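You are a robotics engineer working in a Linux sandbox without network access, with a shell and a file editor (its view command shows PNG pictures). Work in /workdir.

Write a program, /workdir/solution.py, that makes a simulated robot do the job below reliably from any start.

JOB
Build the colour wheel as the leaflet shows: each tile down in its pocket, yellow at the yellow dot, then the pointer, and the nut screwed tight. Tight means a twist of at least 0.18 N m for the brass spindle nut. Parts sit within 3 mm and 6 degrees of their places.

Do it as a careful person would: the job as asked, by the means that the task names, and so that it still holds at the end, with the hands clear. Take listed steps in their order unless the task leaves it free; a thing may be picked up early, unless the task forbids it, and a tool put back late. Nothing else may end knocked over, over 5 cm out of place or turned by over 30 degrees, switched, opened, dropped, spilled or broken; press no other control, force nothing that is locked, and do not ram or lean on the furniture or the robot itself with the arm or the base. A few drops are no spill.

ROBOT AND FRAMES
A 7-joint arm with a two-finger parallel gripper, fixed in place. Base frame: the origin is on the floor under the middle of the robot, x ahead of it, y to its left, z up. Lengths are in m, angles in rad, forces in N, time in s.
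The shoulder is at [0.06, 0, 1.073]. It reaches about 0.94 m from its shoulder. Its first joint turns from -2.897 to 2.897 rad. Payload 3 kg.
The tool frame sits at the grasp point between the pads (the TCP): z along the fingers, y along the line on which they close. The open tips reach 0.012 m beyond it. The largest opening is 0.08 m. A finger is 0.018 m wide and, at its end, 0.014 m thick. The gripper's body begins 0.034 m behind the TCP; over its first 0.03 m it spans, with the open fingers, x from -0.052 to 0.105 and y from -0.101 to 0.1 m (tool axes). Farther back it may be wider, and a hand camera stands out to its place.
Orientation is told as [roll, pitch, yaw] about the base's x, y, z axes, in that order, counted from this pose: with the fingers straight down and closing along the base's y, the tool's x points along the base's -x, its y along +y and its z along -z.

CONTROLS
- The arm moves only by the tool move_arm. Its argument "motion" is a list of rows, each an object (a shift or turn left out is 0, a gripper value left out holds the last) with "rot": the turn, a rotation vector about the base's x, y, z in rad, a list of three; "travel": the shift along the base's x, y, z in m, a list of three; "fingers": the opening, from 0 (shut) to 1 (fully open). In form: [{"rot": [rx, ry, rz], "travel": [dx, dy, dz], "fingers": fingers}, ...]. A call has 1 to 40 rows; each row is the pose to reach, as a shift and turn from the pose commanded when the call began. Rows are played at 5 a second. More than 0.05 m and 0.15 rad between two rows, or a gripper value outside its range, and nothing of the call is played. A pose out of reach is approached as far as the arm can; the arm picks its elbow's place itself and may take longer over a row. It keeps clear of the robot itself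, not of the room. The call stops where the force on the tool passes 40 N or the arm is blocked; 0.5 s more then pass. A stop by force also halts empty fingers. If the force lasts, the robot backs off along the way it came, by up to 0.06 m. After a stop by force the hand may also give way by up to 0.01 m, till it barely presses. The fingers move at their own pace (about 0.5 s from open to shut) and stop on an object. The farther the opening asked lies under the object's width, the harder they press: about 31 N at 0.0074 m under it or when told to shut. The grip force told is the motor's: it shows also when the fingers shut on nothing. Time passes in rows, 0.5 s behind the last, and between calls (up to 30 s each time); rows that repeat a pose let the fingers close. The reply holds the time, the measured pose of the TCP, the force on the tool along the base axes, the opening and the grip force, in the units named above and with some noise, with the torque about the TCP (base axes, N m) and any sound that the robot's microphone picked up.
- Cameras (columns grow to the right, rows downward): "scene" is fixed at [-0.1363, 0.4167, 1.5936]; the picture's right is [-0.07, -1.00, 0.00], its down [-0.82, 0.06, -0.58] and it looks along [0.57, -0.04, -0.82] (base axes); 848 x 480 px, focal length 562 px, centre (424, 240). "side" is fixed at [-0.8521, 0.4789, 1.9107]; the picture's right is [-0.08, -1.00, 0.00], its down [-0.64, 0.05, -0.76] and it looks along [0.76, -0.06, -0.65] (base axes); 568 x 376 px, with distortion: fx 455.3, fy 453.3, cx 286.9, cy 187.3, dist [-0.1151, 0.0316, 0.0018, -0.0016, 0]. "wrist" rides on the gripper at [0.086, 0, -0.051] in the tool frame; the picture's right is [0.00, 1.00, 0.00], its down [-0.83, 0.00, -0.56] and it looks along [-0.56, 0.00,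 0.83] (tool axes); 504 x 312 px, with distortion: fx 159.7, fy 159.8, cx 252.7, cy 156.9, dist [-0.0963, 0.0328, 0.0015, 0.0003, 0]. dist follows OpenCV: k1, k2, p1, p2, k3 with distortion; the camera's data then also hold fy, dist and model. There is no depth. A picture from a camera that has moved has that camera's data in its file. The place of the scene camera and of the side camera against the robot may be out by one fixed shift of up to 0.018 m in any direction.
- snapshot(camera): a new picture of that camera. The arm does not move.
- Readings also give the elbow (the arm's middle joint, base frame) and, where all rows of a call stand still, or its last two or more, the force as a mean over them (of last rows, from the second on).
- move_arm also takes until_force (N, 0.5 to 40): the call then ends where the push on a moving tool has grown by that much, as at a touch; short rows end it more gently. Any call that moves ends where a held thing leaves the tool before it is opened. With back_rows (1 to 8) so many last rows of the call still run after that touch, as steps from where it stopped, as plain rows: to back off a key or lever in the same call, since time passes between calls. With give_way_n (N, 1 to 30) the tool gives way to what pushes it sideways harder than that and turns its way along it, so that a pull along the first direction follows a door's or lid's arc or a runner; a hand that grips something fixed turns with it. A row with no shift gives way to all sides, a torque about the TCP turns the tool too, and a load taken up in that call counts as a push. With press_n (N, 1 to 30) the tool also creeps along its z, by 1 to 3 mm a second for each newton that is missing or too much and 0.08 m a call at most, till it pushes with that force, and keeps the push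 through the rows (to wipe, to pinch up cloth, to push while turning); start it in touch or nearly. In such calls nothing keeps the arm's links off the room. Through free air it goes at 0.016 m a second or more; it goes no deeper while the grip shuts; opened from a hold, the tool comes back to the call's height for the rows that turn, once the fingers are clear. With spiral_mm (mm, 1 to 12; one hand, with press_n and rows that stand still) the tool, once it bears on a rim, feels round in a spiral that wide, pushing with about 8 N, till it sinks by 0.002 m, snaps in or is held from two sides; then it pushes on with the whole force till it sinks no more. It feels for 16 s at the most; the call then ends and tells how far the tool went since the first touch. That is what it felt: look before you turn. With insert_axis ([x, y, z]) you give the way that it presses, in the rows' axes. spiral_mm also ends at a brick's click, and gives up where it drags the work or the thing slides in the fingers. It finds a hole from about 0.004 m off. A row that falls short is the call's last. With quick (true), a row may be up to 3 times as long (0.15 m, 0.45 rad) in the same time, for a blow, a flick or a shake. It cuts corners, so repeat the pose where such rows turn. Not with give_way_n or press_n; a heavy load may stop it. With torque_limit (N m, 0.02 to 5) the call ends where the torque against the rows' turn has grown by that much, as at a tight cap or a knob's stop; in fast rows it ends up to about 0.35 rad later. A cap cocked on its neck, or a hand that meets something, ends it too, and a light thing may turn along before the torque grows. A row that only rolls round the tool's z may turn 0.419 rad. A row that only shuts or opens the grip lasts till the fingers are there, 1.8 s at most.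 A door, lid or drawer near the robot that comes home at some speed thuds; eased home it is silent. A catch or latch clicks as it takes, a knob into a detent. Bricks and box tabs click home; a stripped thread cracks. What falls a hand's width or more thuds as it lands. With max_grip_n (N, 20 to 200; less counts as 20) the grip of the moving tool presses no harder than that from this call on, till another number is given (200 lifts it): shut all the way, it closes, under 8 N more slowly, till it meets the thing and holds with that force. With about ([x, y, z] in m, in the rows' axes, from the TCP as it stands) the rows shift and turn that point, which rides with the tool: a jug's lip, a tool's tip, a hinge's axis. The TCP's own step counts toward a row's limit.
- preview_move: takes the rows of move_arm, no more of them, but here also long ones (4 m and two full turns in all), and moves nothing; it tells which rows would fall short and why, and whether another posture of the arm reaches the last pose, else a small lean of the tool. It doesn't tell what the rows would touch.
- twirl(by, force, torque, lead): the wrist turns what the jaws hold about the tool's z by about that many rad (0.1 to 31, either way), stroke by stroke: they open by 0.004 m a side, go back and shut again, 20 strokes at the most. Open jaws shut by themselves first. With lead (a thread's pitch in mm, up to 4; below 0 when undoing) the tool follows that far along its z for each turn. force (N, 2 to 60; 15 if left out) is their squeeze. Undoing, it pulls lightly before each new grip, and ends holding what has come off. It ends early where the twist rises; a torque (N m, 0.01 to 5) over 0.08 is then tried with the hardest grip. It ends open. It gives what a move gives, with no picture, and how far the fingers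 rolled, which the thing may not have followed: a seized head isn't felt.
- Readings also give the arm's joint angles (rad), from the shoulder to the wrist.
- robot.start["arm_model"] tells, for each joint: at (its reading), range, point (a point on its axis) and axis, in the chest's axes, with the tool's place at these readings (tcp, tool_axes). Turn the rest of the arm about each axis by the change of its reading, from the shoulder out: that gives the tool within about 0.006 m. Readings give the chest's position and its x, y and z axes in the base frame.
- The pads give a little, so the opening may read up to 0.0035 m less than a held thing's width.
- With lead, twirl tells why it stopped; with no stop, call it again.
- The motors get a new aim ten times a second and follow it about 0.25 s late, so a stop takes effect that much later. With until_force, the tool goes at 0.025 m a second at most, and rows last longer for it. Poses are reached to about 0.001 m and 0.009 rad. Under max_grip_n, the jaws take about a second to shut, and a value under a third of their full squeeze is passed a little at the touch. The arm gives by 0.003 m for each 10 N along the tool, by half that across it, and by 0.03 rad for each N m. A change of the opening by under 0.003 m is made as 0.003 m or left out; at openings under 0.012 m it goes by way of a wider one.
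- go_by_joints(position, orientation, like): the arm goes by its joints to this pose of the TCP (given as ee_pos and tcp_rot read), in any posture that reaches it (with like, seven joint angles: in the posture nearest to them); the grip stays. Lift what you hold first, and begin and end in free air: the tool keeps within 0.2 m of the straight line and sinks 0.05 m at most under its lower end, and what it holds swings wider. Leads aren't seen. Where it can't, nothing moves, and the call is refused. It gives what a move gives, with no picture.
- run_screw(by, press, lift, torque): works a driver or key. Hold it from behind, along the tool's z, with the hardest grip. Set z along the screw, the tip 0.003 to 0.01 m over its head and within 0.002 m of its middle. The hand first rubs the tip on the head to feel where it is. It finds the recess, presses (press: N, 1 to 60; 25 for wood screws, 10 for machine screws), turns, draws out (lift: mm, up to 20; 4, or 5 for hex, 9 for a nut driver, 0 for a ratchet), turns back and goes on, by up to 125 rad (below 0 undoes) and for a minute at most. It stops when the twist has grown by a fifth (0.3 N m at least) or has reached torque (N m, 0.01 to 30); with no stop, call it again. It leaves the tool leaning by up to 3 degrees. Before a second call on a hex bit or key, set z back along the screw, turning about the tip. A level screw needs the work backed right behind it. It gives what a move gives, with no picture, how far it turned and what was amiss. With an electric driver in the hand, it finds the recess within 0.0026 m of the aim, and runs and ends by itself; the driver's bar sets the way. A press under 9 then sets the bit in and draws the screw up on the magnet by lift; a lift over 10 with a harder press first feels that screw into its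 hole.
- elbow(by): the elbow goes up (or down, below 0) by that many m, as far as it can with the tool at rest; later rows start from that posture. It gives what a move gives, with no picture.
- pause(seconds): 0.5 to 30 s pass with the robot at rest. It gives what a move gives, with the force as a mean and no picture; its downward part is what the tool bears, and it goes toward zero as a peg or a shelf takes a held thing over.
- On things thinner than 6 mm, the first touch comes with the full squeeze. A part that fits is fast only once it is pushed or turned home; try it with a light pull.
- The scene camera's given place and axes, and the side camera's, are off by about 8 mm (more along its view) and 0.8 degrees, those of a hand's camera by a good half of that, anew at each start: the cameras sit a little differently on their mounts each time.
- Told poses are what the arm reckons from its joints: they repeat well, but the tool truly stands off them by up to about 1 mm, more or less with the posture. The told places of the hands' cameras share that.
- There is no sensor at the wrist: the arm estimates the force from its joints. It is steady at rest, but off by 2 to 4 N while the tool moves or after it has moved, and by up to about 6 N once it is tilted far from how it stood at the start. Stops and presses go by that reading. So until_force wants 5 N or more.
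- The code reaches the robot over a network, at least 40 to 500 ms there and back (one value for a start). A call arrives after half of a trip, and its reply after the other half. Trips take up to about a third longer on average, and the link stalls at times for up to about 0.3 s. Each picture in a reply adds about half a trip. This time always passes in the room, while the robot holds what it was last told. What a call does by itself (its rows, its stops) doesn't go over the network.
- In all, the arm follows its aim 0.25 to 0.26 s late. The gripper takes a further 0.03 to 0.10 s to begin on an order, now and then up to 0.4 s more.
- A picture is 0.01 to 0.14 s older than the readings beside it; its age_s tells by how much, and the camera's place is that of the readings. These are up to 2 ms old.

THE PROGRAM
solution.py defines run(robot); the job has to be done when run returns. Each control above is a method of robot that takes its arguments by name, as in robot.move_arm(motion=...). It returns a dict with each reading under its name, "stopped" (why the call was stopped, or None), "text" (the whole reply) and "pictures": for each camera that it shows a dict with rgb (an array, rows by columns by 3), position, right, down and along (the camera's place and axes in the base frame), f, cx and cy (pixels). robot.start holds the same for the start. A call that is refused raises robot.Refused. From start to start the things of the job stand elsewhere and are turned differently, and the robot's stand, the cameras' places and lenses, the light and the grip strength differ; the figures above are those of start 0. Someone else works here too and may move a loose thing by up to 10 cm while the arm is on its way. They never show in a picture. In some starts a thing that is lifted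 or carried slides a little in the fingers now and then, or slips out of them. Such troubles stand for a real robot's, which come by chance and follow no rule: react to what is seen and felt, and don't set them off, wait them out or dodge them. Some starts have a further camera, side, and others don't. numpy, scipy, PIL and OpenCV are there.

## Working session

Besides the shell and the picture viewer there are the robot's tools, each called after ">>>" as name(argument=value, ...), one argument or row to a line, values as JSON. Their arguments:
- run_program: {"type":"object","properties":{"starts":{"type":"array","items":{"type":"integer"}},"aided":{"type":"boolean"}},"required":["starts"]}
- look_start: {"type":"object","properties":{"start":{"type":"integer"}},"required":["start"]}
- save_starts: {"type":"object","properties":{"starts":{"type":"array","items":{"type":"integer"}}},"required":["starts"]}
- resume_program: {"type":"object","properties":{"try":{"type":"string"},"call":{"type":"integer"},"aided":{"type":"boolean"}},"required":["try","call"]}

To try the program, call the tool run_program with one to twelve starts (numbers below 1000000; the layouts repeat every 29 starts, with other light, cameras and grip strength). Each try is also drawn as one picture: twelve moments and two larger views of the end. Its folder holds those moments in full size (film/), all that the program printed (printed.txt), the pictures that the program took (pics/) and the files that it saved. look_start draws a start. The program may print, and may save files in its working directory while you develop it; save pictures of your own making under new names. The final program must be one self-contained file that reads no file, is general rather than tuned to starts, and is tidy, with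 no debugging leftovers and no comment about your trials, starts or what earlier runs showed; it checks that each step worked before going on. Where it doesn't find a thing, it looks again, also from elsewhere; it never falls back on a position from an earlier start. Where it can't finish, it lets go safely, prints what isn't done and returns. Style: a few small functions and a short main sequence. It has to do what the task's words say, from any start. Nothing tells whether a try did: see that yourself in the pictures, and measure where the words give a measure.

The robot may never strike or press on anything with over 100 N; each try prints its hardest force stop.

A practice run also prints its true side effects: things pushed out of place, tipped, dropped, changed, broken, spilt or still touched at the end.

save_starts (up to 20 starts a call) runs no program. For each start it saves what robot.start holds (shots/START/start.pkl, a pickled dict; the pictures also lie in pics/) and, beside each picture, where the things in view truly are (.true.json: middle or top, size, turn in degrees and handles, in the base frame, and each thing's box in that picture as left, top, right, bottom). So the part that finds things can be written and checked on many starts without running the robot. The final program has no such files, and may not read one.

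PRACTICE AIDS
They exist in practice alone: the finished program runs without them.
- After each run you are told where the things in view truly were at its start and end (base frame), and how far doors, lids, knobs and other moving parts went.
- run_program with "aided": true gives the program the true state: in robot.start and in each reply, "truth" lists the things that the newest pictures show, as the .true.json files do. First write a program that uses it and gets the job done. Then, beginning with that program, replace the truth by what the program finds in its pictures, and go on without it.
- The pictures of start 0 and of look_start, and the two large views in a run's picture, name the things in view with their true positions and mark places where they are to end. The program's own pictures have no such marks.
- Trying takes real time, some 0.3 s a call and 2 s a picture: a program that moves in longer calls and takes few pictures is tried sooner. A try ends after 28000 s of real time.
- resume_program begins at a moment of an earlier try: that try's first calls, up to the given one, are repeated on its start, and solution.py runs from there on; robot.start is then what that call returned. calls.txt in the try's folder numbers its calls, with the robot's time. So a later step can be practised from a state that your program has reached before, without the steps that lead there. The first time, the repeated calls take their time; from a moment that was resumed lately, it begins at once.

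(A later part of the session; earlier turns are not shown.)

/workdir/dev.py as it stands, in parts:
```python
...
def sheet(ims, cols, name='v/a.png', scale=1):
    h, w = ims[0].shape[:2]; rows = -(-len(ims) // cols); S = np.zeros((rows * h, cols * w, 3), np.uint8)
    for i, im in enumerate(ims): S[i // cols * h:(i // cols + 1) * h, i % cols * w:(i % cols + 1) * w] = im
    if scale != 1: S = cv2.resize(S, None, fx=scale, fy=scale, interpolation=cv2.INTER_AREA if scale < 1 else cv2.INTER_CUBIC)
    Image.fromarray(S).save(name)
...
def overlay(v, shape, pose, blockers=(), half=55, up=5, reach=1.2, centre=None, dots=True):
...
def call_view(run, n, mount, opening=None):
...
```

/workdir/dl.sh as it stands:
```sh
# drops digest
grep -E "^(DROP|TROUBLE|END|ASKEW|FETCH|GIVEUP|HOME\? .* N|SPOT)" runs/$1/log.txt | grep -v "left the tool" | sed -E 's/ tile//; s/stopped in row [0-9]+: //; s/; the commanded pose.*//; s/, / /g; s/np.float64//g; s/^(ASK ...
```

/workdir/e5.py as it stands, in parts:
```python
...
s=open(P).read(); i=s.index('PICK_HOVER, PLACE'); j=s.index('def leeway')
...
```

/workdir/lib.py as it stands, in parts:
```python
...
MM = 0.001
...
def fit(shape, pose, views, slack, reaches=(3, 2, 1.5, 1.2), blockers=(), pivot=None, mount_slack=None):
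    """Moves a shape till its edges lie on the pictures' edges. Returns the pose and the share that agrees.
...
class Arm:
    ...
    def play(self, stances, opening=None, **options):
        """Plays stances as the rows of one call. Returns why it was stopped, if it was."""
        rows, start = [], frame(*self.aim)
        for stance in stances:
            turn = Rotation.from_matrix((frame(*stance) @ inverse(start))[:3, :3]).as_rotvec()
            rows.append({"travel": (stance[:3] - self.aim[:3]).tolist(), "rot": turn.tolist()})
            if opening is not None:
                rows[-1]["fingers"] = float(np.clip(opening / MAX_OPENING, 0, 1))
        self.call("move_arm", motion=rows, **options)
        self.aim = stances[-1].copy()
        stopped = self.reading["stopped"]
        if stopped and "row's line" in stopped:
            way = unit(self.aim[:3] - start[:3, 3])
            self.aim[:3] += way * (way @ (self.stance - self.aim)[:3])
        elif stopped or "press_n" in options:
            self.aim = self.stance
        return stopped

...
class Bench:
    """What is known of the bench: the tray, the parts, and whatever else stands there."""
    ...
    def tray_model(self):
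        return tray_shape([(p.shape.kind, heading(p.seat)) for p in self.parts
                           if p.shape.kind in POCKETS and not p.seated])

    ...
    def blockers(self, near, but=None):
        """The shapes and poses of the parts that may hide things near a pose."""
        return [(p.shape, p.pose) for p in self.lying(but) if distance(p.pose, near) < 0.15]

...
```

>>> run_program(
  starts=[46,50,51,53],
)

```text
start 46: the program ran to its end; ended at 823 s after 435 calls; force stops 0; side effects: none; picture: runs/022_start46/film.png
truly, at the start (base frame, m): yellow ring tile middle [0.275, 0.527, 0.754], turned -32.0 degrees; amber ring tile middle [0.436, 0.559, 0.754], turned -46.0 degrees; orange ring tile middle [0.196, 0.49, 0.754], turned 123.0 degrees; vermilion ring tile middle [0.398, 0.5, 0.754], turned -45.0 degrees; red ring tile middle [0.416, 0.695, 0.754], turned 39.0 degrees; magenta ring tile middle [0.351, 0.451, 0.754], turned -50.0 degrees; violet ring tile middle [0.29, 0.656, 0.754], turned -17.0 degrees; indigo ring tile middle [0.298, 0.408, 0.754], turned -66.0 degrees; blue ring tile middle [0.398, 0.622, 0.754], turned -46.0 degrees; teal ring tile middle [0.228, 0.614, 0.754], turned 160.0 degrees; green ring tile middle [0.098, 0.611, 0.754], turned 164.0 degrees; lime ring tile middle [0.345, 0.568, 0.754], turned -38.0 degrees; yellow kite tile middle [0.616, 0.193, 0.754], turned -15.0 degrees; orange triangle tile middle [0.753, 0.146, 0.754], turned -31.0 degrees; red kite tile middle [0.698, 0.275, 0.754], turned 150.0 degrees; violet triangle tile middle [0.655, 0.036, 0.754], turned -58.0 degrees
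truly, at the end (base frame, m): yellow ring tile middle [0.574, 0.43, 0.776], turned -45.0 degrees; amber ring tile middle [0.598, 0.39, 0.776], turned -75.0 degrees; orange ring tile middle [0.598, 0.342, 0.776], turned -105.0 degrees; vermilion ring tile middle [0.575, 0.3, 0.776], turned -135.0 degrees; red ring tile middle [0.533, 0.276, 0.776], turned -165.0 degrees; magenta ring tile middle [0.486, 0.276, 0.776], turned 164.0 degrees; violet ring tile middle [0.445, 0.299, 0.776], turned 135.0 degrees; indigo ring tile middle [0.421, 0.341, 0.776], turned 105.0 degrees; blue ring tile middle [0.42, 0.389, 0.776], turned 75.0 degrees; teal ring tile middle [0.444, 0.43, 0.776], turned 45.0 degrees; green ring tile middle [0.485, 0.454, 0.776], turned 15.0 degrees; lime ring tile middle [0.533, 0.454, 0.776], turned -15.0 degrees; yellow kite tile middle [0.534, 0.39, 0.776], turned -45.0 degrees; orange triangle tile middle [0.561, 0.352, 0.776], turned -105.0 degrees; red kite tile middle [0.519, 0.33, 0.776], turned -165.0 degrees; violet triangle tile middle [0.472, 0.327, 0.776], turned 135.0 degrees
the fingers shut to 0.0 mm, which is not the blue kite tile; trying again
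The colour wheel is built and the nut is tight.

start 50: the program ran to its end; ended at 2298 s after 963 calls; force stops 0; side effects: none; picture: runs/022_start50/film.png
truly, at the start (base frame, m): yellow ring tile middle [0.683, 0.236, 0.754], turned -104.0 degrees; amber ring tile middle [0.823, 0.158, 0.754], turned -86.0 degrees; orange ring tile middle [0.579, 0.237, 0.754], turned -95.0 degrees; vermilion ring tile middle [0.75, 0.149, 0.754], turned -19.0 degrees; red ring tile middle [0.901, 0.257, 0.754], turned -149.0 degrees; magenta ring tile middle [0.657, 0.125, 0.754], turned -86.0 degrees; violet ring tile middle [0.797, 0.368, 0.754], turned -28.0 degrees; indigo ring tile middle [0.577, 0.124, 0.754], turned -141.0 degrees; blue ring tile middle [0.828, 0.232, 0.754], turned -78.0 degrees; teal ring tile middle [0.681, 0.359, 0.754], turned -83.0 degrees; green ring tile middle [0.586, 0.373, 0.754], turned 142.0 degrees; lime ring tile middle [0.76, 0.225, 0.754], turned -77.0 degrees; yellow kite tile middle [0.684, -0.231, 0.754], turned 27.0 degrees; orange triangle tile middle [0.716, -0.354, 0.754], turned -93.0 degrees; red kite tile middle [0.808, -0.259, 0.754], turned -108.0 degrees; violet triangle tile middle [0.592, -0.364, 0.754], turned -83.0 degrees
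truly, at the end (base frame, m): yellow ring tile middle [0.808, -0.048, 0.776], turned -89.0 degrees; amber ring tile middle [0.796, -0.094, 0.776], turned -119.0 degrees; orange ring tile middle [0.763, -0.129, 0.776], turned -149.0 degrees; vermilion ring tile middle [0.717, -0.142, 0.776], turned -179.0 degrees; red ring tile middle [0.671, -0.13, 0.776], turned 151.0 degrees; magenta ring tile middle [0.637, -0.097, 0.776], turned 121.0 degrees; violet ring tile middle [0.624, -0.051, 0.776], turned 91.0 degrees; indigo ring tile middle [0.636, -0.005, 0.776], turned 61.0 degrees; blue ring tile middle [0.67, 0.029, 0.776], turned 31.0 degrees; teal ring tile middle [0.715, 0.042, 0.776], turned 1.0 degrees; green ring tile middle [0.762, 0.03, 0.776], turned -29.0 degrees; lime ring tile middle [0.795, -0.002, 0.776], turned -59.0 degrees; yellow kite tile middle [0.752, -0.05, 0.776], turned -89.0 degrees; orange triangle tile middle [0.744, -0.095, 0.776], turned -149.0 degrees; red kite tile middle [0.699, -0.081, 0.776], turned 151.0 degrees; violet triangle tile middle [0.664, -0.051, 0.776], turned 91.0 degrees
the nut has not gone home; trying again
the amber ring tile does not seem to sit right
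the tray is not to be seen where it was; trying again
the nut was not found; trying again
the fingers shut to 0.0 mm, which is not the nut; trying again
the nut was not found; trying again
the nut was not found; trying again
the nut was not found; trying again
the nut was not found; trying again
the nut was not found; trying again
the nut was not found; trying again
the nut was not found; trying again
the hand met something on its way down to the nut; trying again
the nut was not found; trying again
the nut was not found; trying again
the fingers shut to 0.0 mm, which is not the nut; trying again
Stopping: the nut could not be put in its place
Not done: nut

start 51: the program ran to its end; ended at 838 s after 445 calls; force stops 0; side effects: none; picture: runs/022_start51/film.png
truly, at the start (base frame, m): yellow ring tile middle [0.171, 0.475, 0.754], turned -40.0 degrees; amber ring tile middle [0.355, 0.521, 0.754], turned -117.0 degrees; orange ring tile middle [0.095, 0.401, 0.754], turned -8.0 degrees; vermilion ring tile middle [0.295, 0.458, 0.754], turned -45.0 degrees; red ring tile middle [0.312, 0.761, 0.754], turned 45.0 degrees; magenta ring tile middle [0.251, 0.414, 0.754], turned -49.0 degrees; violet ring tile middle [0.108, 0.581, 0.754], turned -142.0 degrees; indigo ring tile middle [0.192, 0.377, 0.754], turned -62.0 degrees; blue ring tile middle [0.258, 0.644, 0.754], turned -163.0 degrees; teal ring tile middle [0.034, 0.618, 0.754], turned 28.0 degrees; green ring tile middle [0.068, 0.502, 0.754], turned -47.0 degrees; lime ring tile middle [0.206, 0.574, 0.754], turned -25.0 degrees; yellow kite tile middle [0.503, 0.186, 0.754], turned -30.0 degrees; orange triangle tile middle [0.678, 0.111, 0.754], turned -41.0 degrees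; red kite tile middle [0.561, 0.242, 0.754], turned -60.0 degrees; violet triangle tile middle [0.597, -0.012, 0.754], turned 21.0 degrees
truly, at the end (base frame, m): yellow ring tile middle [0.468, 0.392, 0.776], turned -46.0 degrees; amber ring tile middle [0.491, 0.35, 0.776], turned -76.0 degrees; orange ring tile middle [0.49, 0.302, 0.776], turned -106.0 degrees; vermilion ring tile middle [0.465, 0.261, 0.776], turned -136.0 degrees; red ring tile middle [0.423, 0.239, 0.776], turned -166.0 degrees; magenta ring tile middle [0.375, 0.239, 0.776], turned 164.0 degrees; violet ring tile middle [0.335, 0.265, 0.776], turned 133.0 degrees; indigo ring tile middle [0.313, 0.306, 0.776], turned 104.0 degrees; blue ring tile middle [0.314, 0.354, 0.776], turned 74.0 degrees; teal ring tile middle [0.339, 0.394, 0.776], turned 44.0 degrees; green ring tile middle [0.38, 0.418, 0.776], turned 14.0 degrees; lime ring tile middle [0.428, 0.417, 0.776], turned -16.0 degrees; yellow kite tile middle [0.428, 0.353, 0.776], turned -46.0 degrees; orange triangle tile middle [0.452, 0.313, 0.776], turned -107.0 degrees; red kite tile middle [0.411, 0.293, 0.776], turned -167.0 degrees; violet triangle tile middle [0.364, 0.291, 0.776], turned 133.0 degrees
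the yellow kite tile has moved; trying again
the indigo ring tile does not seem to sit right; trying again
The colour wheel is built and the nut is tight.

start 53: the program ran to its end; ended at 1096 s after 507 calls; force stops 0; side effects: none; picture: runs/022_start53/film.png
truly, at the start (base frame, m): yellow ring tile middle [0.231, 0.537, 0.754], turned 149.0 degrees; amber ring tile middle [0.409, 0.59, 0.754], turned -42.0 degrees; orange ring tile middle [0.192, 0.475, 0.754], turned -155.0 degrees; vermilion ring tile middle [0.36, 0.543, 0.754], turned -64.0 degrees; red ring tile middle [0.281, 0.745, 0.754], turned 55.0 degrees; magenta ring tile middle [0.314, 0.495, 0.754], turned -56.0 degrees; violet ring tile middle [0.347, 0.674, 0.754], turned -37.0 degrees; indigo ring tile middle [0.259, 0.425, 0.754], turned 69.0 degrees; blue ring tile middle [0.405, 0.763, 0.754], turned 172.0 degrees; teal ring tile middle [0.214, 0.705, 0.754], turned 117.0 degrees; green ring tile middle [0.11, 0.573, 0.754], turned -36.0 degrees; lime ring tile middle [0.286, 0.611, 0.754], turned -151.0 degrees; yellow kite tile middle [0.608, 0.244, 0.754], turned 55.0 degrees; orange triangle tile middle [0.761, 0.207, 0.754], turned -75.0 degrees; red kite tile middle [0.689, 0.291, 0.754], turned -42.0 degrees; violet triangle tile middle [0.616, 0.086, 0.754], turned 148.0 degrees
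truly, at the end (base frame, m): yellow ring tile middle [0.537, 0.461, 0.776], turned -46.0 degrees; amber ring tile middle [0.561, 0.419, 0.776], turned -75.0 degrees; orange ring tile middle [0.561, 0.372, 0.776], turned -105.0 degrees; vermilion ring tile middle [0.537, 0.331, 0.776], turned -135.0 degrees; red ring tile middle [0.496, 0.307, 0.776], turned -165.0 degrees; magenta ring tile middle [0.448, 0.307, 0.776], turned 165.0 degrees; violet ring tile middle [0.407, 0.331, 0.776], turned 135.0 degrees; indigo ring tile middle [0.383, 0.371, 0.776], turned 105.0 degrees; blue ring tile middle [0.383, 0.419, 0.776], turned 75.0 degrees; teal ring tile middle [0.407, 0.461, 0.776], turned 46.0 degrees; green ring tile middle [0.448, 0.484, 0.776], turned 15.0 degrees; lime ring tile middle [0.496, 0.485, 0.776], turned -15.0 degrees; yellow kite tile middle [0.497, 0.421, 0.776], turned -45.0 degrees; orange triangle tile middle [0.523, 0.382, 0.776], turned -105.0 degrees; red kite tile middle [0.481, 0.361, 0.776], turned -165.0 degrees; violet triangle tile middle [0.434, 0.359, 0.776], turned 135.0 degrees
the arm did not get there (stopped in row 3: the held thing left the tool; the commanded pose is now the measured one); trying again
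the arm did not get there (stopped in row 4: the held thing left the tool; the commanded pose is now the measured one); trying again
the pointer has shifted in the fingers; trying again
The colour wheel is built and the nut is tight.
```

```bash
cd /workdir; n=$(grep -n "PLAN nut" runs/022_start50/log.txt | head -1 | cut -d: -f1); tail -n +$n runs/022_start50/log.txt | sed -e 's/ q=\[[^]]*\]//' -e 's/np.float64//g' -e 's/move_arm/mv/' | cut -c1-210 | head -70
```

```text
PLAN nut [560.6, -30.9, 739.3] [0.0, 0.0, 10.4] (0, 0) 0.5s
#419 mv 9  t=720.0 p=[0.5607, -0.0305, 0.8487] r=[-0.003, 0.0, 0.185] F=[1.5, 3.2, 0.5] Tz=-0.04 w=0.0522  
#420 mv 1  t=720.9 p=[0.5605, -0.031, 0.8165] r=[-0.002, 0.004, 0.18] F=[1.0, 0.6, -1.4] Tz=-0.05 w=0.0522  
#421 snap wrist
  fit nut ag=0.94 d=[0.1, 0.9, 0.0] [0.0, 0.0, 1.4]
  fit nut ag=0.94 d=[0.1, 0.9, 0.0] [0.0, 0.0, 1.5]
#422 mv 1 {'until_force': 8} t=723.0 p=[0.5604, -0.0304, 0.7863] r=[0.0, 0.005, 0.208] F=[2.0, 0.2, -0.5] Tz=0.13 w=0.0522  
#423 mv 1 {'until_force': 8} t=724.9 p=[0.5603, -0.03, 0.7563] r=[0.0, 0.005, 0.208] F=[-0.2, 0.1, 0.9] Tz=0.07 w=0.0522  
#424 mv 1  t=726.6 p=[0.5602, -0.03, 0.7562] r=[0.0, 0.005, 0.208] F=[0.0, -0.1, 1.0] Tz=0.07 w=0.0293  
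#425 mv 4  t=728.0 p=[0.5599, -0.0302, 0.8162] r=[-0.002, 0.003, 0.208] F=[0.9, 2.1, -1.0] Tz=-0.04 w=0.0293  
PICKED nut [0.0, 0.0] 0 w=0.0293
#426 mv 2  t=729.2 p=[0.5601, -0.0306, 0.8653] r=[-0.002, 0.003, 0.206] F=[-1.6, -1.3, -2.3] Tz=-0.12 w=0.0293  
#427 mv 7  t=732.0 p=[0.7191, -0.049, 0.8655] r=[-0.003, 0.009, 0.002] F=[1.2, 0.3, -2.2] Tz=-0.07 w=0.0293  
#428 snap wrist
  fit nut ag=0.82 d=[-0.7, 0.4, 0.1] [0.0, 0.0, 1.1]
  fit nut ag=0.88 d=[-0.5, 0.5, 0.0] [0.0, -0.1, 0.9]
GRIP nut 0.88 [0.5, 0.5, -0.0] [-0.0, -0.1, -0.9]
  fit tray ag=0.97 d=[0.0, 0.7, 0.1] [0.0, 0.0, 0.0]
#429 mv 1  t=733.2 p=[0.7202, -0.0484, 0.8628] r=[-0.003, 0.007, -0.016] F=[0.6, -0.4, 0.0] Tz=-0.03 w=0.0293  
#430 mv 2  t=734.3 p=[0.7196, -0.048, 0.8403] r=[-0.003, 0.007, -0.016] F=[0.8, 1.4, -1.4] Tz=-0.02 w=0.0293  
#431 mv 5  t=736.0 p=[0.72, -0.0481, 0.8375] r=[-0.003, 0.005, -0.016] F=[-4.1, 1.7, 8.6] Tz=-0.04 w=0.0293  
SPIRAL stopped in row 5: it sank and bears again, or is held from two sides; the commanded pose is now the measured one
#432 mv 5 {'press_n': 8, 'spiral_mm': 3} t=742.5 p=[0.7173, -0.0487, 0.8339] r=[-0.002, -0.005, -0.014] F=[0.4, 0.3, -0.2] Tz=0.04 w=0.0293 STOP stopped in row 5: it sank and bears again, or is held from two si
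#433 twirl 0 {'by': 25, 'lead': 1.25, 'torque': 0.31} t=807.0 p=[0.7182, -0.0486, 0.829] r=[0.0, -0.003, -2.304] F=[2.4, 0.2, -2.0] Tz=-0.18 w=0.0457  {'fingers rolled': 17.977, 'strokes': 7}
#434 mv 1 {'until_force': 8} t=807.9 p=[0.7182, -0.0487, 0.829] r=[0.0, -0.003, -2.304] F=[2.3, 0.1, -1.9] Tz=-0.18 w=0.0457  
#435 mv 1  t=809.5 p=[0.7182, -0.0486, 0.829] r=[0.0, -0.003, -2.304] F=[2.4, -0.1, -1.9] Tz=-0.22 w=0.0293  
#436 mv 20 {'torque_limit': 0.31} t=817.3 p=[0.7181, -0.0485, 0.8287] r=[-0.002, -0.004, -2.497] F=[0.5, -0.4, -1.8] Tz=0.08 w=0.0293  
#437 mv 1  t=819.1 p=[0.7184, -0.0488, 0.829] r=[-0.002, -0.003, -2.506] F=[0.3, -0.6, -1.9] Tz=0.04 w=0.0452  
NUT twist 0.30 z=0.8290
#438 mv 1  t=820.2 p=[0.7185, -0.0489, 0.8291] r=[-0.002, -0.003, -2.506] F=[0.4, -0.6, -1.7] Tz=0.05 w=0.0553  
#439 mv 3  t=821.5 p=[0.7181, -0.0489, 0.8685] r=[-0.002, -0.003, -2.508] F=[1.3, -0.7, 0.8] Tz=-0.18 w=0.0553  
#440 elbow 0 {'by': 0.1} t=822.5 p=[0.7179, -0.0487, 0.8688] r=[-0.002, -0.003, -2.506] F=[1.0, -0.7, 0.5] Tz=-0.1 w=0.0553  {'out of reach, approached as far as the arm can': 'row 1'}
#441 mv 1  t=823.4 p=[0.7186, -0.0486, 0.8692] r=[-0.002, -0.004, -2.497] F=[-1.7, -0.2, 0.1] Tz=0.03 w=0.0553  
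#442 mv 1  t=824.8 p=[0.7187, -0.0487, 0.8792] r=[-0.002, -0.004, -2.497] F=[-0.9, 0.8, -1.1] Tz=-0.2 w=0.08  
#443 elbow 0 {'by': 0.1} t=825.8 p=[0.7187, -0.0487, 0.8791] r=[-0.002, -0.004, -2.497] F=[-0.9, 0.8, -1.1] Tz=-0.2 w=0.08  {'out of reach, approached as far as the arm can': 'row 1'}
#444 mv 1  t=826.7 p=[0.7186, -0.0489, 0.8794] r=[0.001, 0.005, -2.506] F=[-1.1, 1.0, -0.9] Tz=-0.22 w=0.08  
#445 mv 9  t=829.1 p=[0.7098, -0.0472, 0.8796] r=[0.002, 0.003, -1.272] F=[-0.3, 0.4, -3.2] Tz=-0.02 w=0.08  
#446 snap wrist
#447 mv 16  t=833.4 p=[0.7098, -0.0466, 0.8796] r=[0.004, 0.005, 0.824] F=[1.8, 2.0, -0.1] Tz=-0.07 w=0.08  
#448 snap wrist
#449 mv 16  t=837.6 p=[0.7097, -0.0466, 0.8792] r=[0.002, 0.003, 2.926] F=[0.1, -0.6, -1.7] Tz=0.06 w=0.08  
#450 snap wrist
  fit tray ag=0.67 d=[-1.5, -0.6, -0.8] [0.0, 0.0, -0.0]
  fit nut ag=0.61 d=[-0.2, 0.0, 4.1] [0.3, -0.1, 0.4]
  fit nut ag=0.64 d=[-0.3, 0.7, 1.4] [-6.2, 0.4, 1.0]
  fit nut ag=0.63 d=[-0.8, 0.3, 1.1] [-3.1, -6.4, 1.0]
  fit nut ag=0.63 d=[-0.8, -0.2, 0.9] [3.9, -6.5, 1.2]
  fit nut ag=0.60 d=[-0.2, -0.6, 0.9] [7.3, -0.5, 0.9]
  fit nut ag=0.63 d=[0.3, -0.2, 0.9] [4.1, 6.2, 0.7]
  fit nut ag=0.62 d=[0.4, 0.4, 1.2] [-2.8, 6.3, 0.6]
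HOME? nut N 0.61 [-0.2, 0.0, 4.1] [0.3, -0.1, 0.4]
#451 mv 20  t=843.3 p=[0.714, -0.0479, 0.88] r=[0.005, 0.002, 0.138] F=[0.5, -0.2, -0.8] Tz=0.0 w=0.044  
#452 mv 19  t=847.8 p=[0.7183, -0.0485, 0.8797] r=[0.002, 0.004, -2.515] F=[-0.6, 2.2, -1.1] Tz=0.03 w=0.044  
#453 elbow 0 {'by': 0.1} t=848.8 p=[0.7183, -0.0486, 0.8798] r=[0.002, 0.003, -2.51] F=[-0.5, 2.0, -1.1] Tz=0.03 w=0.044  {'out of reach, approached as far as the arm can': 'row 1'}
#454 mv 1  t=849.6 p=[0.7184, -0.0485, 0.8798] r=[0.0, -0.005, -2.501] F=[-0.2, 2.7, -1.8] Tz=0.01 w=0.044  
#455 mv 1  t=850.5 p=[0.7185, -0.0487, 0.8694] r=[0.0, -0.005, -2.501] F=[0.5, 1.2, -1.7] Tz=0.08 w=0.044  
#456 elbow 0 {'by': 0.1} t=851.5 p=[0.7184, -0.0485, 0.8695] r=[0.0, -0.005, -2.501] F=[0.5, 1.3, -1.8] Tz=0.08 w=0.044  {'out of reach, approached as far as the arm can': 'row 1'}
#457 mv 1  t=852.4 p=[0.7186, -0.0487, 0.8683] r=[0.0, -0.005, -2.501] F=[0.9, 1.2, -2.1] Tz=0.04 w=0.044  
#458 mv 2 {'until_force': 8} t=854.6 p=[0.7179, -0.0483, 0.8284] r=[0.0, -0.005, -2.501] F=[0.7, 0.5, -0.2] Tz=-0.06 w=0.044  
#459 twirl 0 {'by': -25, 'lead': -1.25} t=923.6 p=[0.7185, -0.0493, 0.8351] r=[0.005, 0.005, 2.932] F=[2.4, 0.4, -0.5] Tz=-0.05 w=0.0455  {'fingers rolled': -17.977, 'strokes': 6}
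#460 twirl 0 {'by': -25, 'lead': -1.25} t=994.8 p=[0.7177, -0.0489, 0.8372] r=[0.0, -0.014, -1.146] F=[0.7, -0.8, -0.6] Tz=-0.03 w=0.0457  {'fingers rolled': -9.477, 'strokes': 7}
#461 twirl 0 {'by': -25, 'lead': -1.25} t=1005.4 p=[0.7171, -0.049, 0.8438] r=[0.016, 0.0, -2.543] F=[0.9, 0.3, -0.4] Tz=-0.05 w=0.0285 STOP it has come off its thread and is still held {'fingers rolled': -4.88
TROUBLE the nut has not gone home
#462 mv 2  t=1006.5 p=[0.7171, -0.0492, 0.8644] r=[0.016, -0.002, -2.543] F=[1.5, -1.6, -1.2] Tz=-0.1 w=0.0283  
STATE 462 nut try 2
PLAN nut [578.1, 11.4, 739.3] [0.0, 0.0, 174.7] (150, 0) 0.5s
SPOT [578.1, 11.4, 739.3] [0.0, 0.0, 174.7] 0.6s
#463 mv 7  t=1010.1 p=[0.5776, 0.0113, 0.864] r=[-0.005, 0.003, 3.042] F=[1.5, -1.2, -0.8] Tz=-0.14 w=0.0283  
#464 mv 2  t=1011.2 p=[0.578, 0.0113, 0.8154] r=[0.0, 0.003, 3.042] F=[-1.1, 1.5, -1.0] Tz=0.0 w=0.0283  
#465 elbow 0 {'by': 0.1} t=1012.3 p=[0.5779, 0.0114, 0.8158] r=[0.004, 0.003, 3.042] F=[0.2, -0.9, -1.2] Tz=-0.04 w=0.0283  {'out of reach, approached as far as the arm can': 'row 1'}
```

View /workdir/runs/022_start50/film.png

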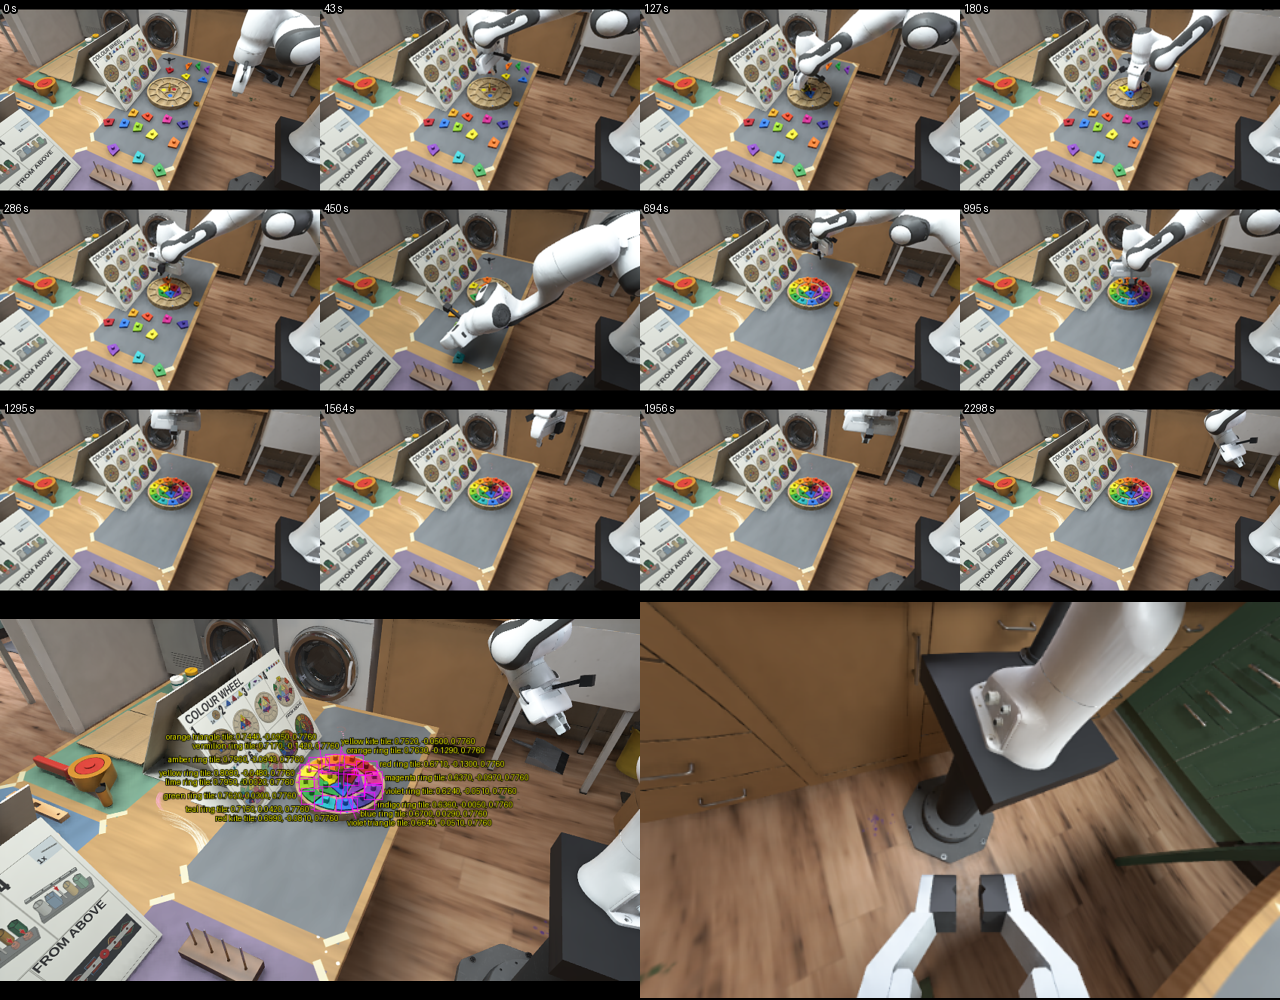

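```bash
cd /workdir; sed -n '/^#465 /,$p' runs/022_start50/log.txt | grep -v -E "^#[0-9]+ (move_arm|elbow|snap)" | sed -e 's/ q=\[[^]]*\]//' -e 's/np.float64//g' | grep -v "^  fit [rktp]\(ing\|ite\|riangle\)" | cut -c1-200 | head -90
```

```text
  fit tray ag=0.66 d=[-0.4, -0.5, 0.8] [0.0, 0.0, -0.0]
HOME? yellow kite tile Y 0.67 [-0.4, 0.2, -0.6] [-0.8, 0.2, 1.2]
HOME? red kite tile Y 0.77 [-0.5, -0.3, 0.0] [0.9, 0.6, 2.7]
HOME? blue kite tile Y 0.77 [0.1, 0.2, 0.0] [-0.1, 0.8, 0.2]
HOME? orange triangle tile Y 0.87 [0.2, 1.2, -1.0] [-0.2, 0.1, 1.4]
HOME? violet triangle tile Y 0.71 [-0.1, 0.4, 0.2] [-0.4, -0.6, 0.3]
HOME? green triangle tile Y 0.73 [0.4, 0.3, 0.1] [-1.3, 1.0, 0.4]
HOME? yellow ring tile Y 0.70 [0.3, 1.6, 0.5] [-3.7, -2.3, 1.1]
HOME? red ring tile Y 0.71 [-1.1, 0.8, 0.2] [-1.3, -0.3, 1.1]
HOME? blue ring tile Y 0.85 [0.2, 1.1, 0.2] [-0.3, 0.4, 1.2]
HOME? orange ring tile Y 0.67 [-0.9, 1.5, 1.2] [-1.7, -1.8, 0.7]
HOME? violet ring tile Y 0.92 [-1.0, 1.1, 0.5] [-0.3, 0.5, 1.1]
HOME? green ring tile Y 0.70 [0.3, 1.6, 0.1] [-0.5, 0.8, 0.6]
HOME? amber ring tile N 0.57 [0.1, 1.5, 1.9] [-2.1, -4.1, -1.5]
HOME? vermilion ring tile Y 0.64 [-0.2, 1.2, 0.6] [-1.2, -0.7, 0.4]
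HOME? magenta ring tile Y 0.82 [-1.0, 0.5, 0.9] [-1.6, 0.2, -0.1]
HOME? indigo ring tile Y 0.89 [-0.5, 0.8, 0.2] [0.6, 1.1, 1.2]
HOME? teal ring tile Y 0.78 [0.4, 1.0, 0.5] [-0.7, 0.9, 0.8]
HOME? lime ring tile Y 0.80 [-0.3, 1.7, 0.6] [-3.3, 0.5, -0.1]
  fit pointer ag=0.68 d=[0.6, 0.5, 0.2] [0.4, -0.0, 1.7]
  fit pointer ag=0.58 d=[0.6, 0.6, -1.7] [-5.8, 1.9, 1.3]
  fit pointer ag=0.59 d=[0.9, 0.7, -1.6] [-1.7, -6.1, 2.1]
  fit pointer ag=0.49 d=[0.6, 0.4, -0.8] [0.6, -5.0, 1.3]
  fit pointer ag=0.53 d=[-0.3, 0.9, -0.4] [3.8, 3.0, 0.9]
  fit pointer ag=0.50 d=[0.1, 0.1, -1.3] [4.3, 4.7, 1.0]
  fit pointer ag=0.52 d=[0.3, -0.3, -1.8] [-3.9, 4.7, 0.5]
HOME? pointer Y 0.68 [0.6, 0.5, 0.2] [0.4, -0.0, 1.7]
STATE 477 amber ring tile try 2
  fit tray ag=0.69 d=[-0.5, 0.2, -0.0] [0.0, 0.0, -0.0]
HOME? amber ring tile Y 0.79 [-0.3, 2.0, 0.3] [-1.5, 0.3, 0.5]
STATE 483 nut try 4
PLAN nut [578.1, 11.4, 739.3] [0.0, 0.0, 174.7] (150, 0) 0.5s
  fit nut ag=0.96 d=[0.5, -0.9, 0.0] [0.0, 0.0, -0.1]
  fit nut ag=0.96 d=[0.5, -0.9, 0.0] [0.0, 0.0, -0.1]
PICKED nut [150.0, 0.0] 0 w=0.0283
SLOWROUTE 2s
  fit nut ag=0.99 d=[-0.1, 0.1, -0.0] [-0.1, -0.2, -0.1]
  fit nut ag=0.99 d=[-0.1, 0.1, 0.0] [-0.2, -0.3, 0.1]
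GRIP nut 0.99 [-0.2, -0.1, 0.0] [-0.0, 0.3, 0.1]
  fit tray ag=0.99 d=[-0.4, -0.3, 0.2] [0.0, 0.0, 0.0]
#501 twirl 0 {'by': 25, 'lead': 1.25, 'torque': 0.31} t=1142.2 p=[0.7169, -0.0484, 0.8272] r=[-0.002, 0.011, -2.29] F=[0.0, 1.0, -0.4] Tz=0.02 w=0.0425  {'fingers rolled': 20.595, 'strokes': 7}
NUT twist -0.09 z=0.8274
#506 twirl 0 {'by': 25, 'lead': 1.25, 'torque': 0.31} t=1213.8 p=[0.7168, -0.0478, 0.8231] r=[0.003, 0.005, -2.33] F=[0.0, 0.2, -1.4] Tz=0.04 w=0.0425  {'fingers rolled': 15.533, 'strokes': 6}
NUT twist -0.06 z=0.8228
#511 twirl 0 {'by': 25, 'lead': 1.25, 'torque': 0.31} t=1245.5 p=[0.7163, -0.0475, 0.8228] r=[0.0, -0.002, -0.949] F=[1.2, 1.9, -1.2] Tz=-0.14 w=0.0425 STOP the twist at the wrist rose to the torque a
NUT twist 0.31 z=0.8227
  fit tray ag=0.59 d=[-0.7, 0.8, -0.3] [0.0, 0.0, -0.0]
  fit tray ag=0.59 d=[1.4, -1.2, -0.4] [0.0, 0.0, -0.0]
TROUBLE the tray is not to be seen where it was
STATE 524 nut try 5
  fit tray ag=0.61 d=[-0.5, 1.0, -0.3] [0.0, 0.0, -0.0]
ASKEW nut None 20s
  seen nut 2.5s [600, 490] q=0.76 h1 s0.67
  seen nut 0.5s [599, 491] q=0.89 h0 s0.61
  seen nut 0.5s [599, 491] q=0.80 h1 s0.64; [983, 65] q=0.39 h35 s0.34; [1054, -47] q=0.37 h39 s0.52
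  seen nut 0.5s [599, 490] q=0.75 h1 s0.65; [986, 148] q=0.39 h75 s0.28
  seen nut 0.4s [599, 490] q=0.74 h2 s0.70
  seen nut 0.4s [1078, -163] q=0.34 h32 s0.04
  seen nut 0.6s [600, 490] q=0.70 h2 s0.71; [968, 25] q=0.36 h40 s0.44
  seen nut 0.5s [600, 490] q=0.76 h1 s0.71
  seen nut 0.6s [600, 490] q=0.77 h1 s0.67; [968, -15] q=0.31 h39 s0.43
  seen nut 0.5s [600, 491] q=0.81 h0 s0.64
TROUBLE the nut was not found
STATE 560 nut try 6
  fit tray ag=0.60 d=[0.1, 0.1, -0.1] [0.0, 0.0, -0.0]
ASKEW nut [-202.7, -57.4, 92.9] [149.6, 12.2, 110.0] 23s
STATE 567 nut try 7
FETCH nut r=0.465 ('BodyGrasp', 135, 107, 0, 0.016, 0) 3.4s
TROUBLE the fingers shut to 0.0 mm, which is not the nut
STATE 575 nut try 8
ASKEW nut None 18s
  seen nut 2.3s [600, 490] q=0.70 h1 s0.66
  seen nut 0.5s [600, 490] q=0.86 h360 s0.64; [1047, -42] q=0.43 h41 s0.53; [980, 67] q=0.39 h39 s0.35; [1036, 9] q=0.33 h49 s0.03
  seen nut 0.6s [599, 490] q=0.83 h0 s0.66; [949, 162] q=0.42 h136 s0.20
  seen nut 0.5s [599, 490] q=0.75 h0 s0.67; [1050, 62] q=0.39 h39 s0.52
  seen nut 0.5s [1061, 93] q=0.33 h39 s0.51
  seen nut 0.5s [1190, -122] q=0.33 h292 s0.35
  seen nut 0.6s [602, 489] q=0.71 h1 s0.69; [1272, 62] q=0.33 h44 s0.03
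  seen nut 0.6s [602, 489] q=0.77 h1 s0.69
TROUBLE the nut was not found
STATE 612 nut try 9
  seen nut 2.4s [600, 490] q=0.75 h1 s0.66
  seen nut 0.5s [600, 490] q=0.92 h0 s0.61
  seen nut 0.6s [600, 490] q=0.88 h360 s0.63; [1055, -48] q=0.39 h39 s0.52; [984, 65] q=0.46 h33 s0.36; [1073, 55] q=0.29 h336 s0.01
  seen nut 0.6s [600, 490] q=0.83 h360 s0.65; [950, 159] q=0.36 h150 s0.20; [1053, -244] q=0.34 h22 s0.04
  seen nut 0.6s [600, 489] q=0.78 h2 s0.70; [1054, 56] q=0.41 h40 s0.51; [1043, 101] q=0.32 h42 s0.05
  seen nut 0.5s [601, 488] q=0.68 h2 s0.71; [967, 23] q=0.36 h39 s0.45
  seen nut 0.6s [601, 489] q=0.65 h2 s0.72
  seen nut 0.6s [601, 489] q=0.79 h1 s0.67; [1312, 343] q=0.37 h37 s0.30; [968, -16] q=0.32 h38 s0.44
  seen nut 0.6s [601, 490] q=0.87 h360 s0.62; [1314, 345] q=0.35 h35 s0.30
```

```bash
cd /workdir; cat > t69.py <<'E'
from dev import *
run='022_start50'; S=pickle.load(open(f'runs/{run}/states.pkl','rb')); s=S[524]
b=Bench(); vars(b).update(s['bench'])
for p in b.parts: vars(p).update(s['parts'][p.name])
L=open(f'runs/{run}/log.txt').read().split('\n'); i=[k for k,l in enumerate(L) if l.startswith('STATE 524')][0]
ns=[int(x.split()[0][1:]) for x in L[:i] if 'snap wrist' in x][-3:]
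vs=[call_view(run,k,s['mount']) for k in ns]; sh=b.tray_model()
pose,a=fit(sh,b.tray,vs,[2*MM,2*MM,1*MM,0,0,0.01],blockers=b.blockers(b.tray)); print(a)
sheet([overlay(v,sh,pose,b.blockers(b.tray),half=130,up=2,centre=(252,150)) for v in vs],3)
E
rm -f v/a.png; python3 t69.py
```

```text
0.5947197098926492
```

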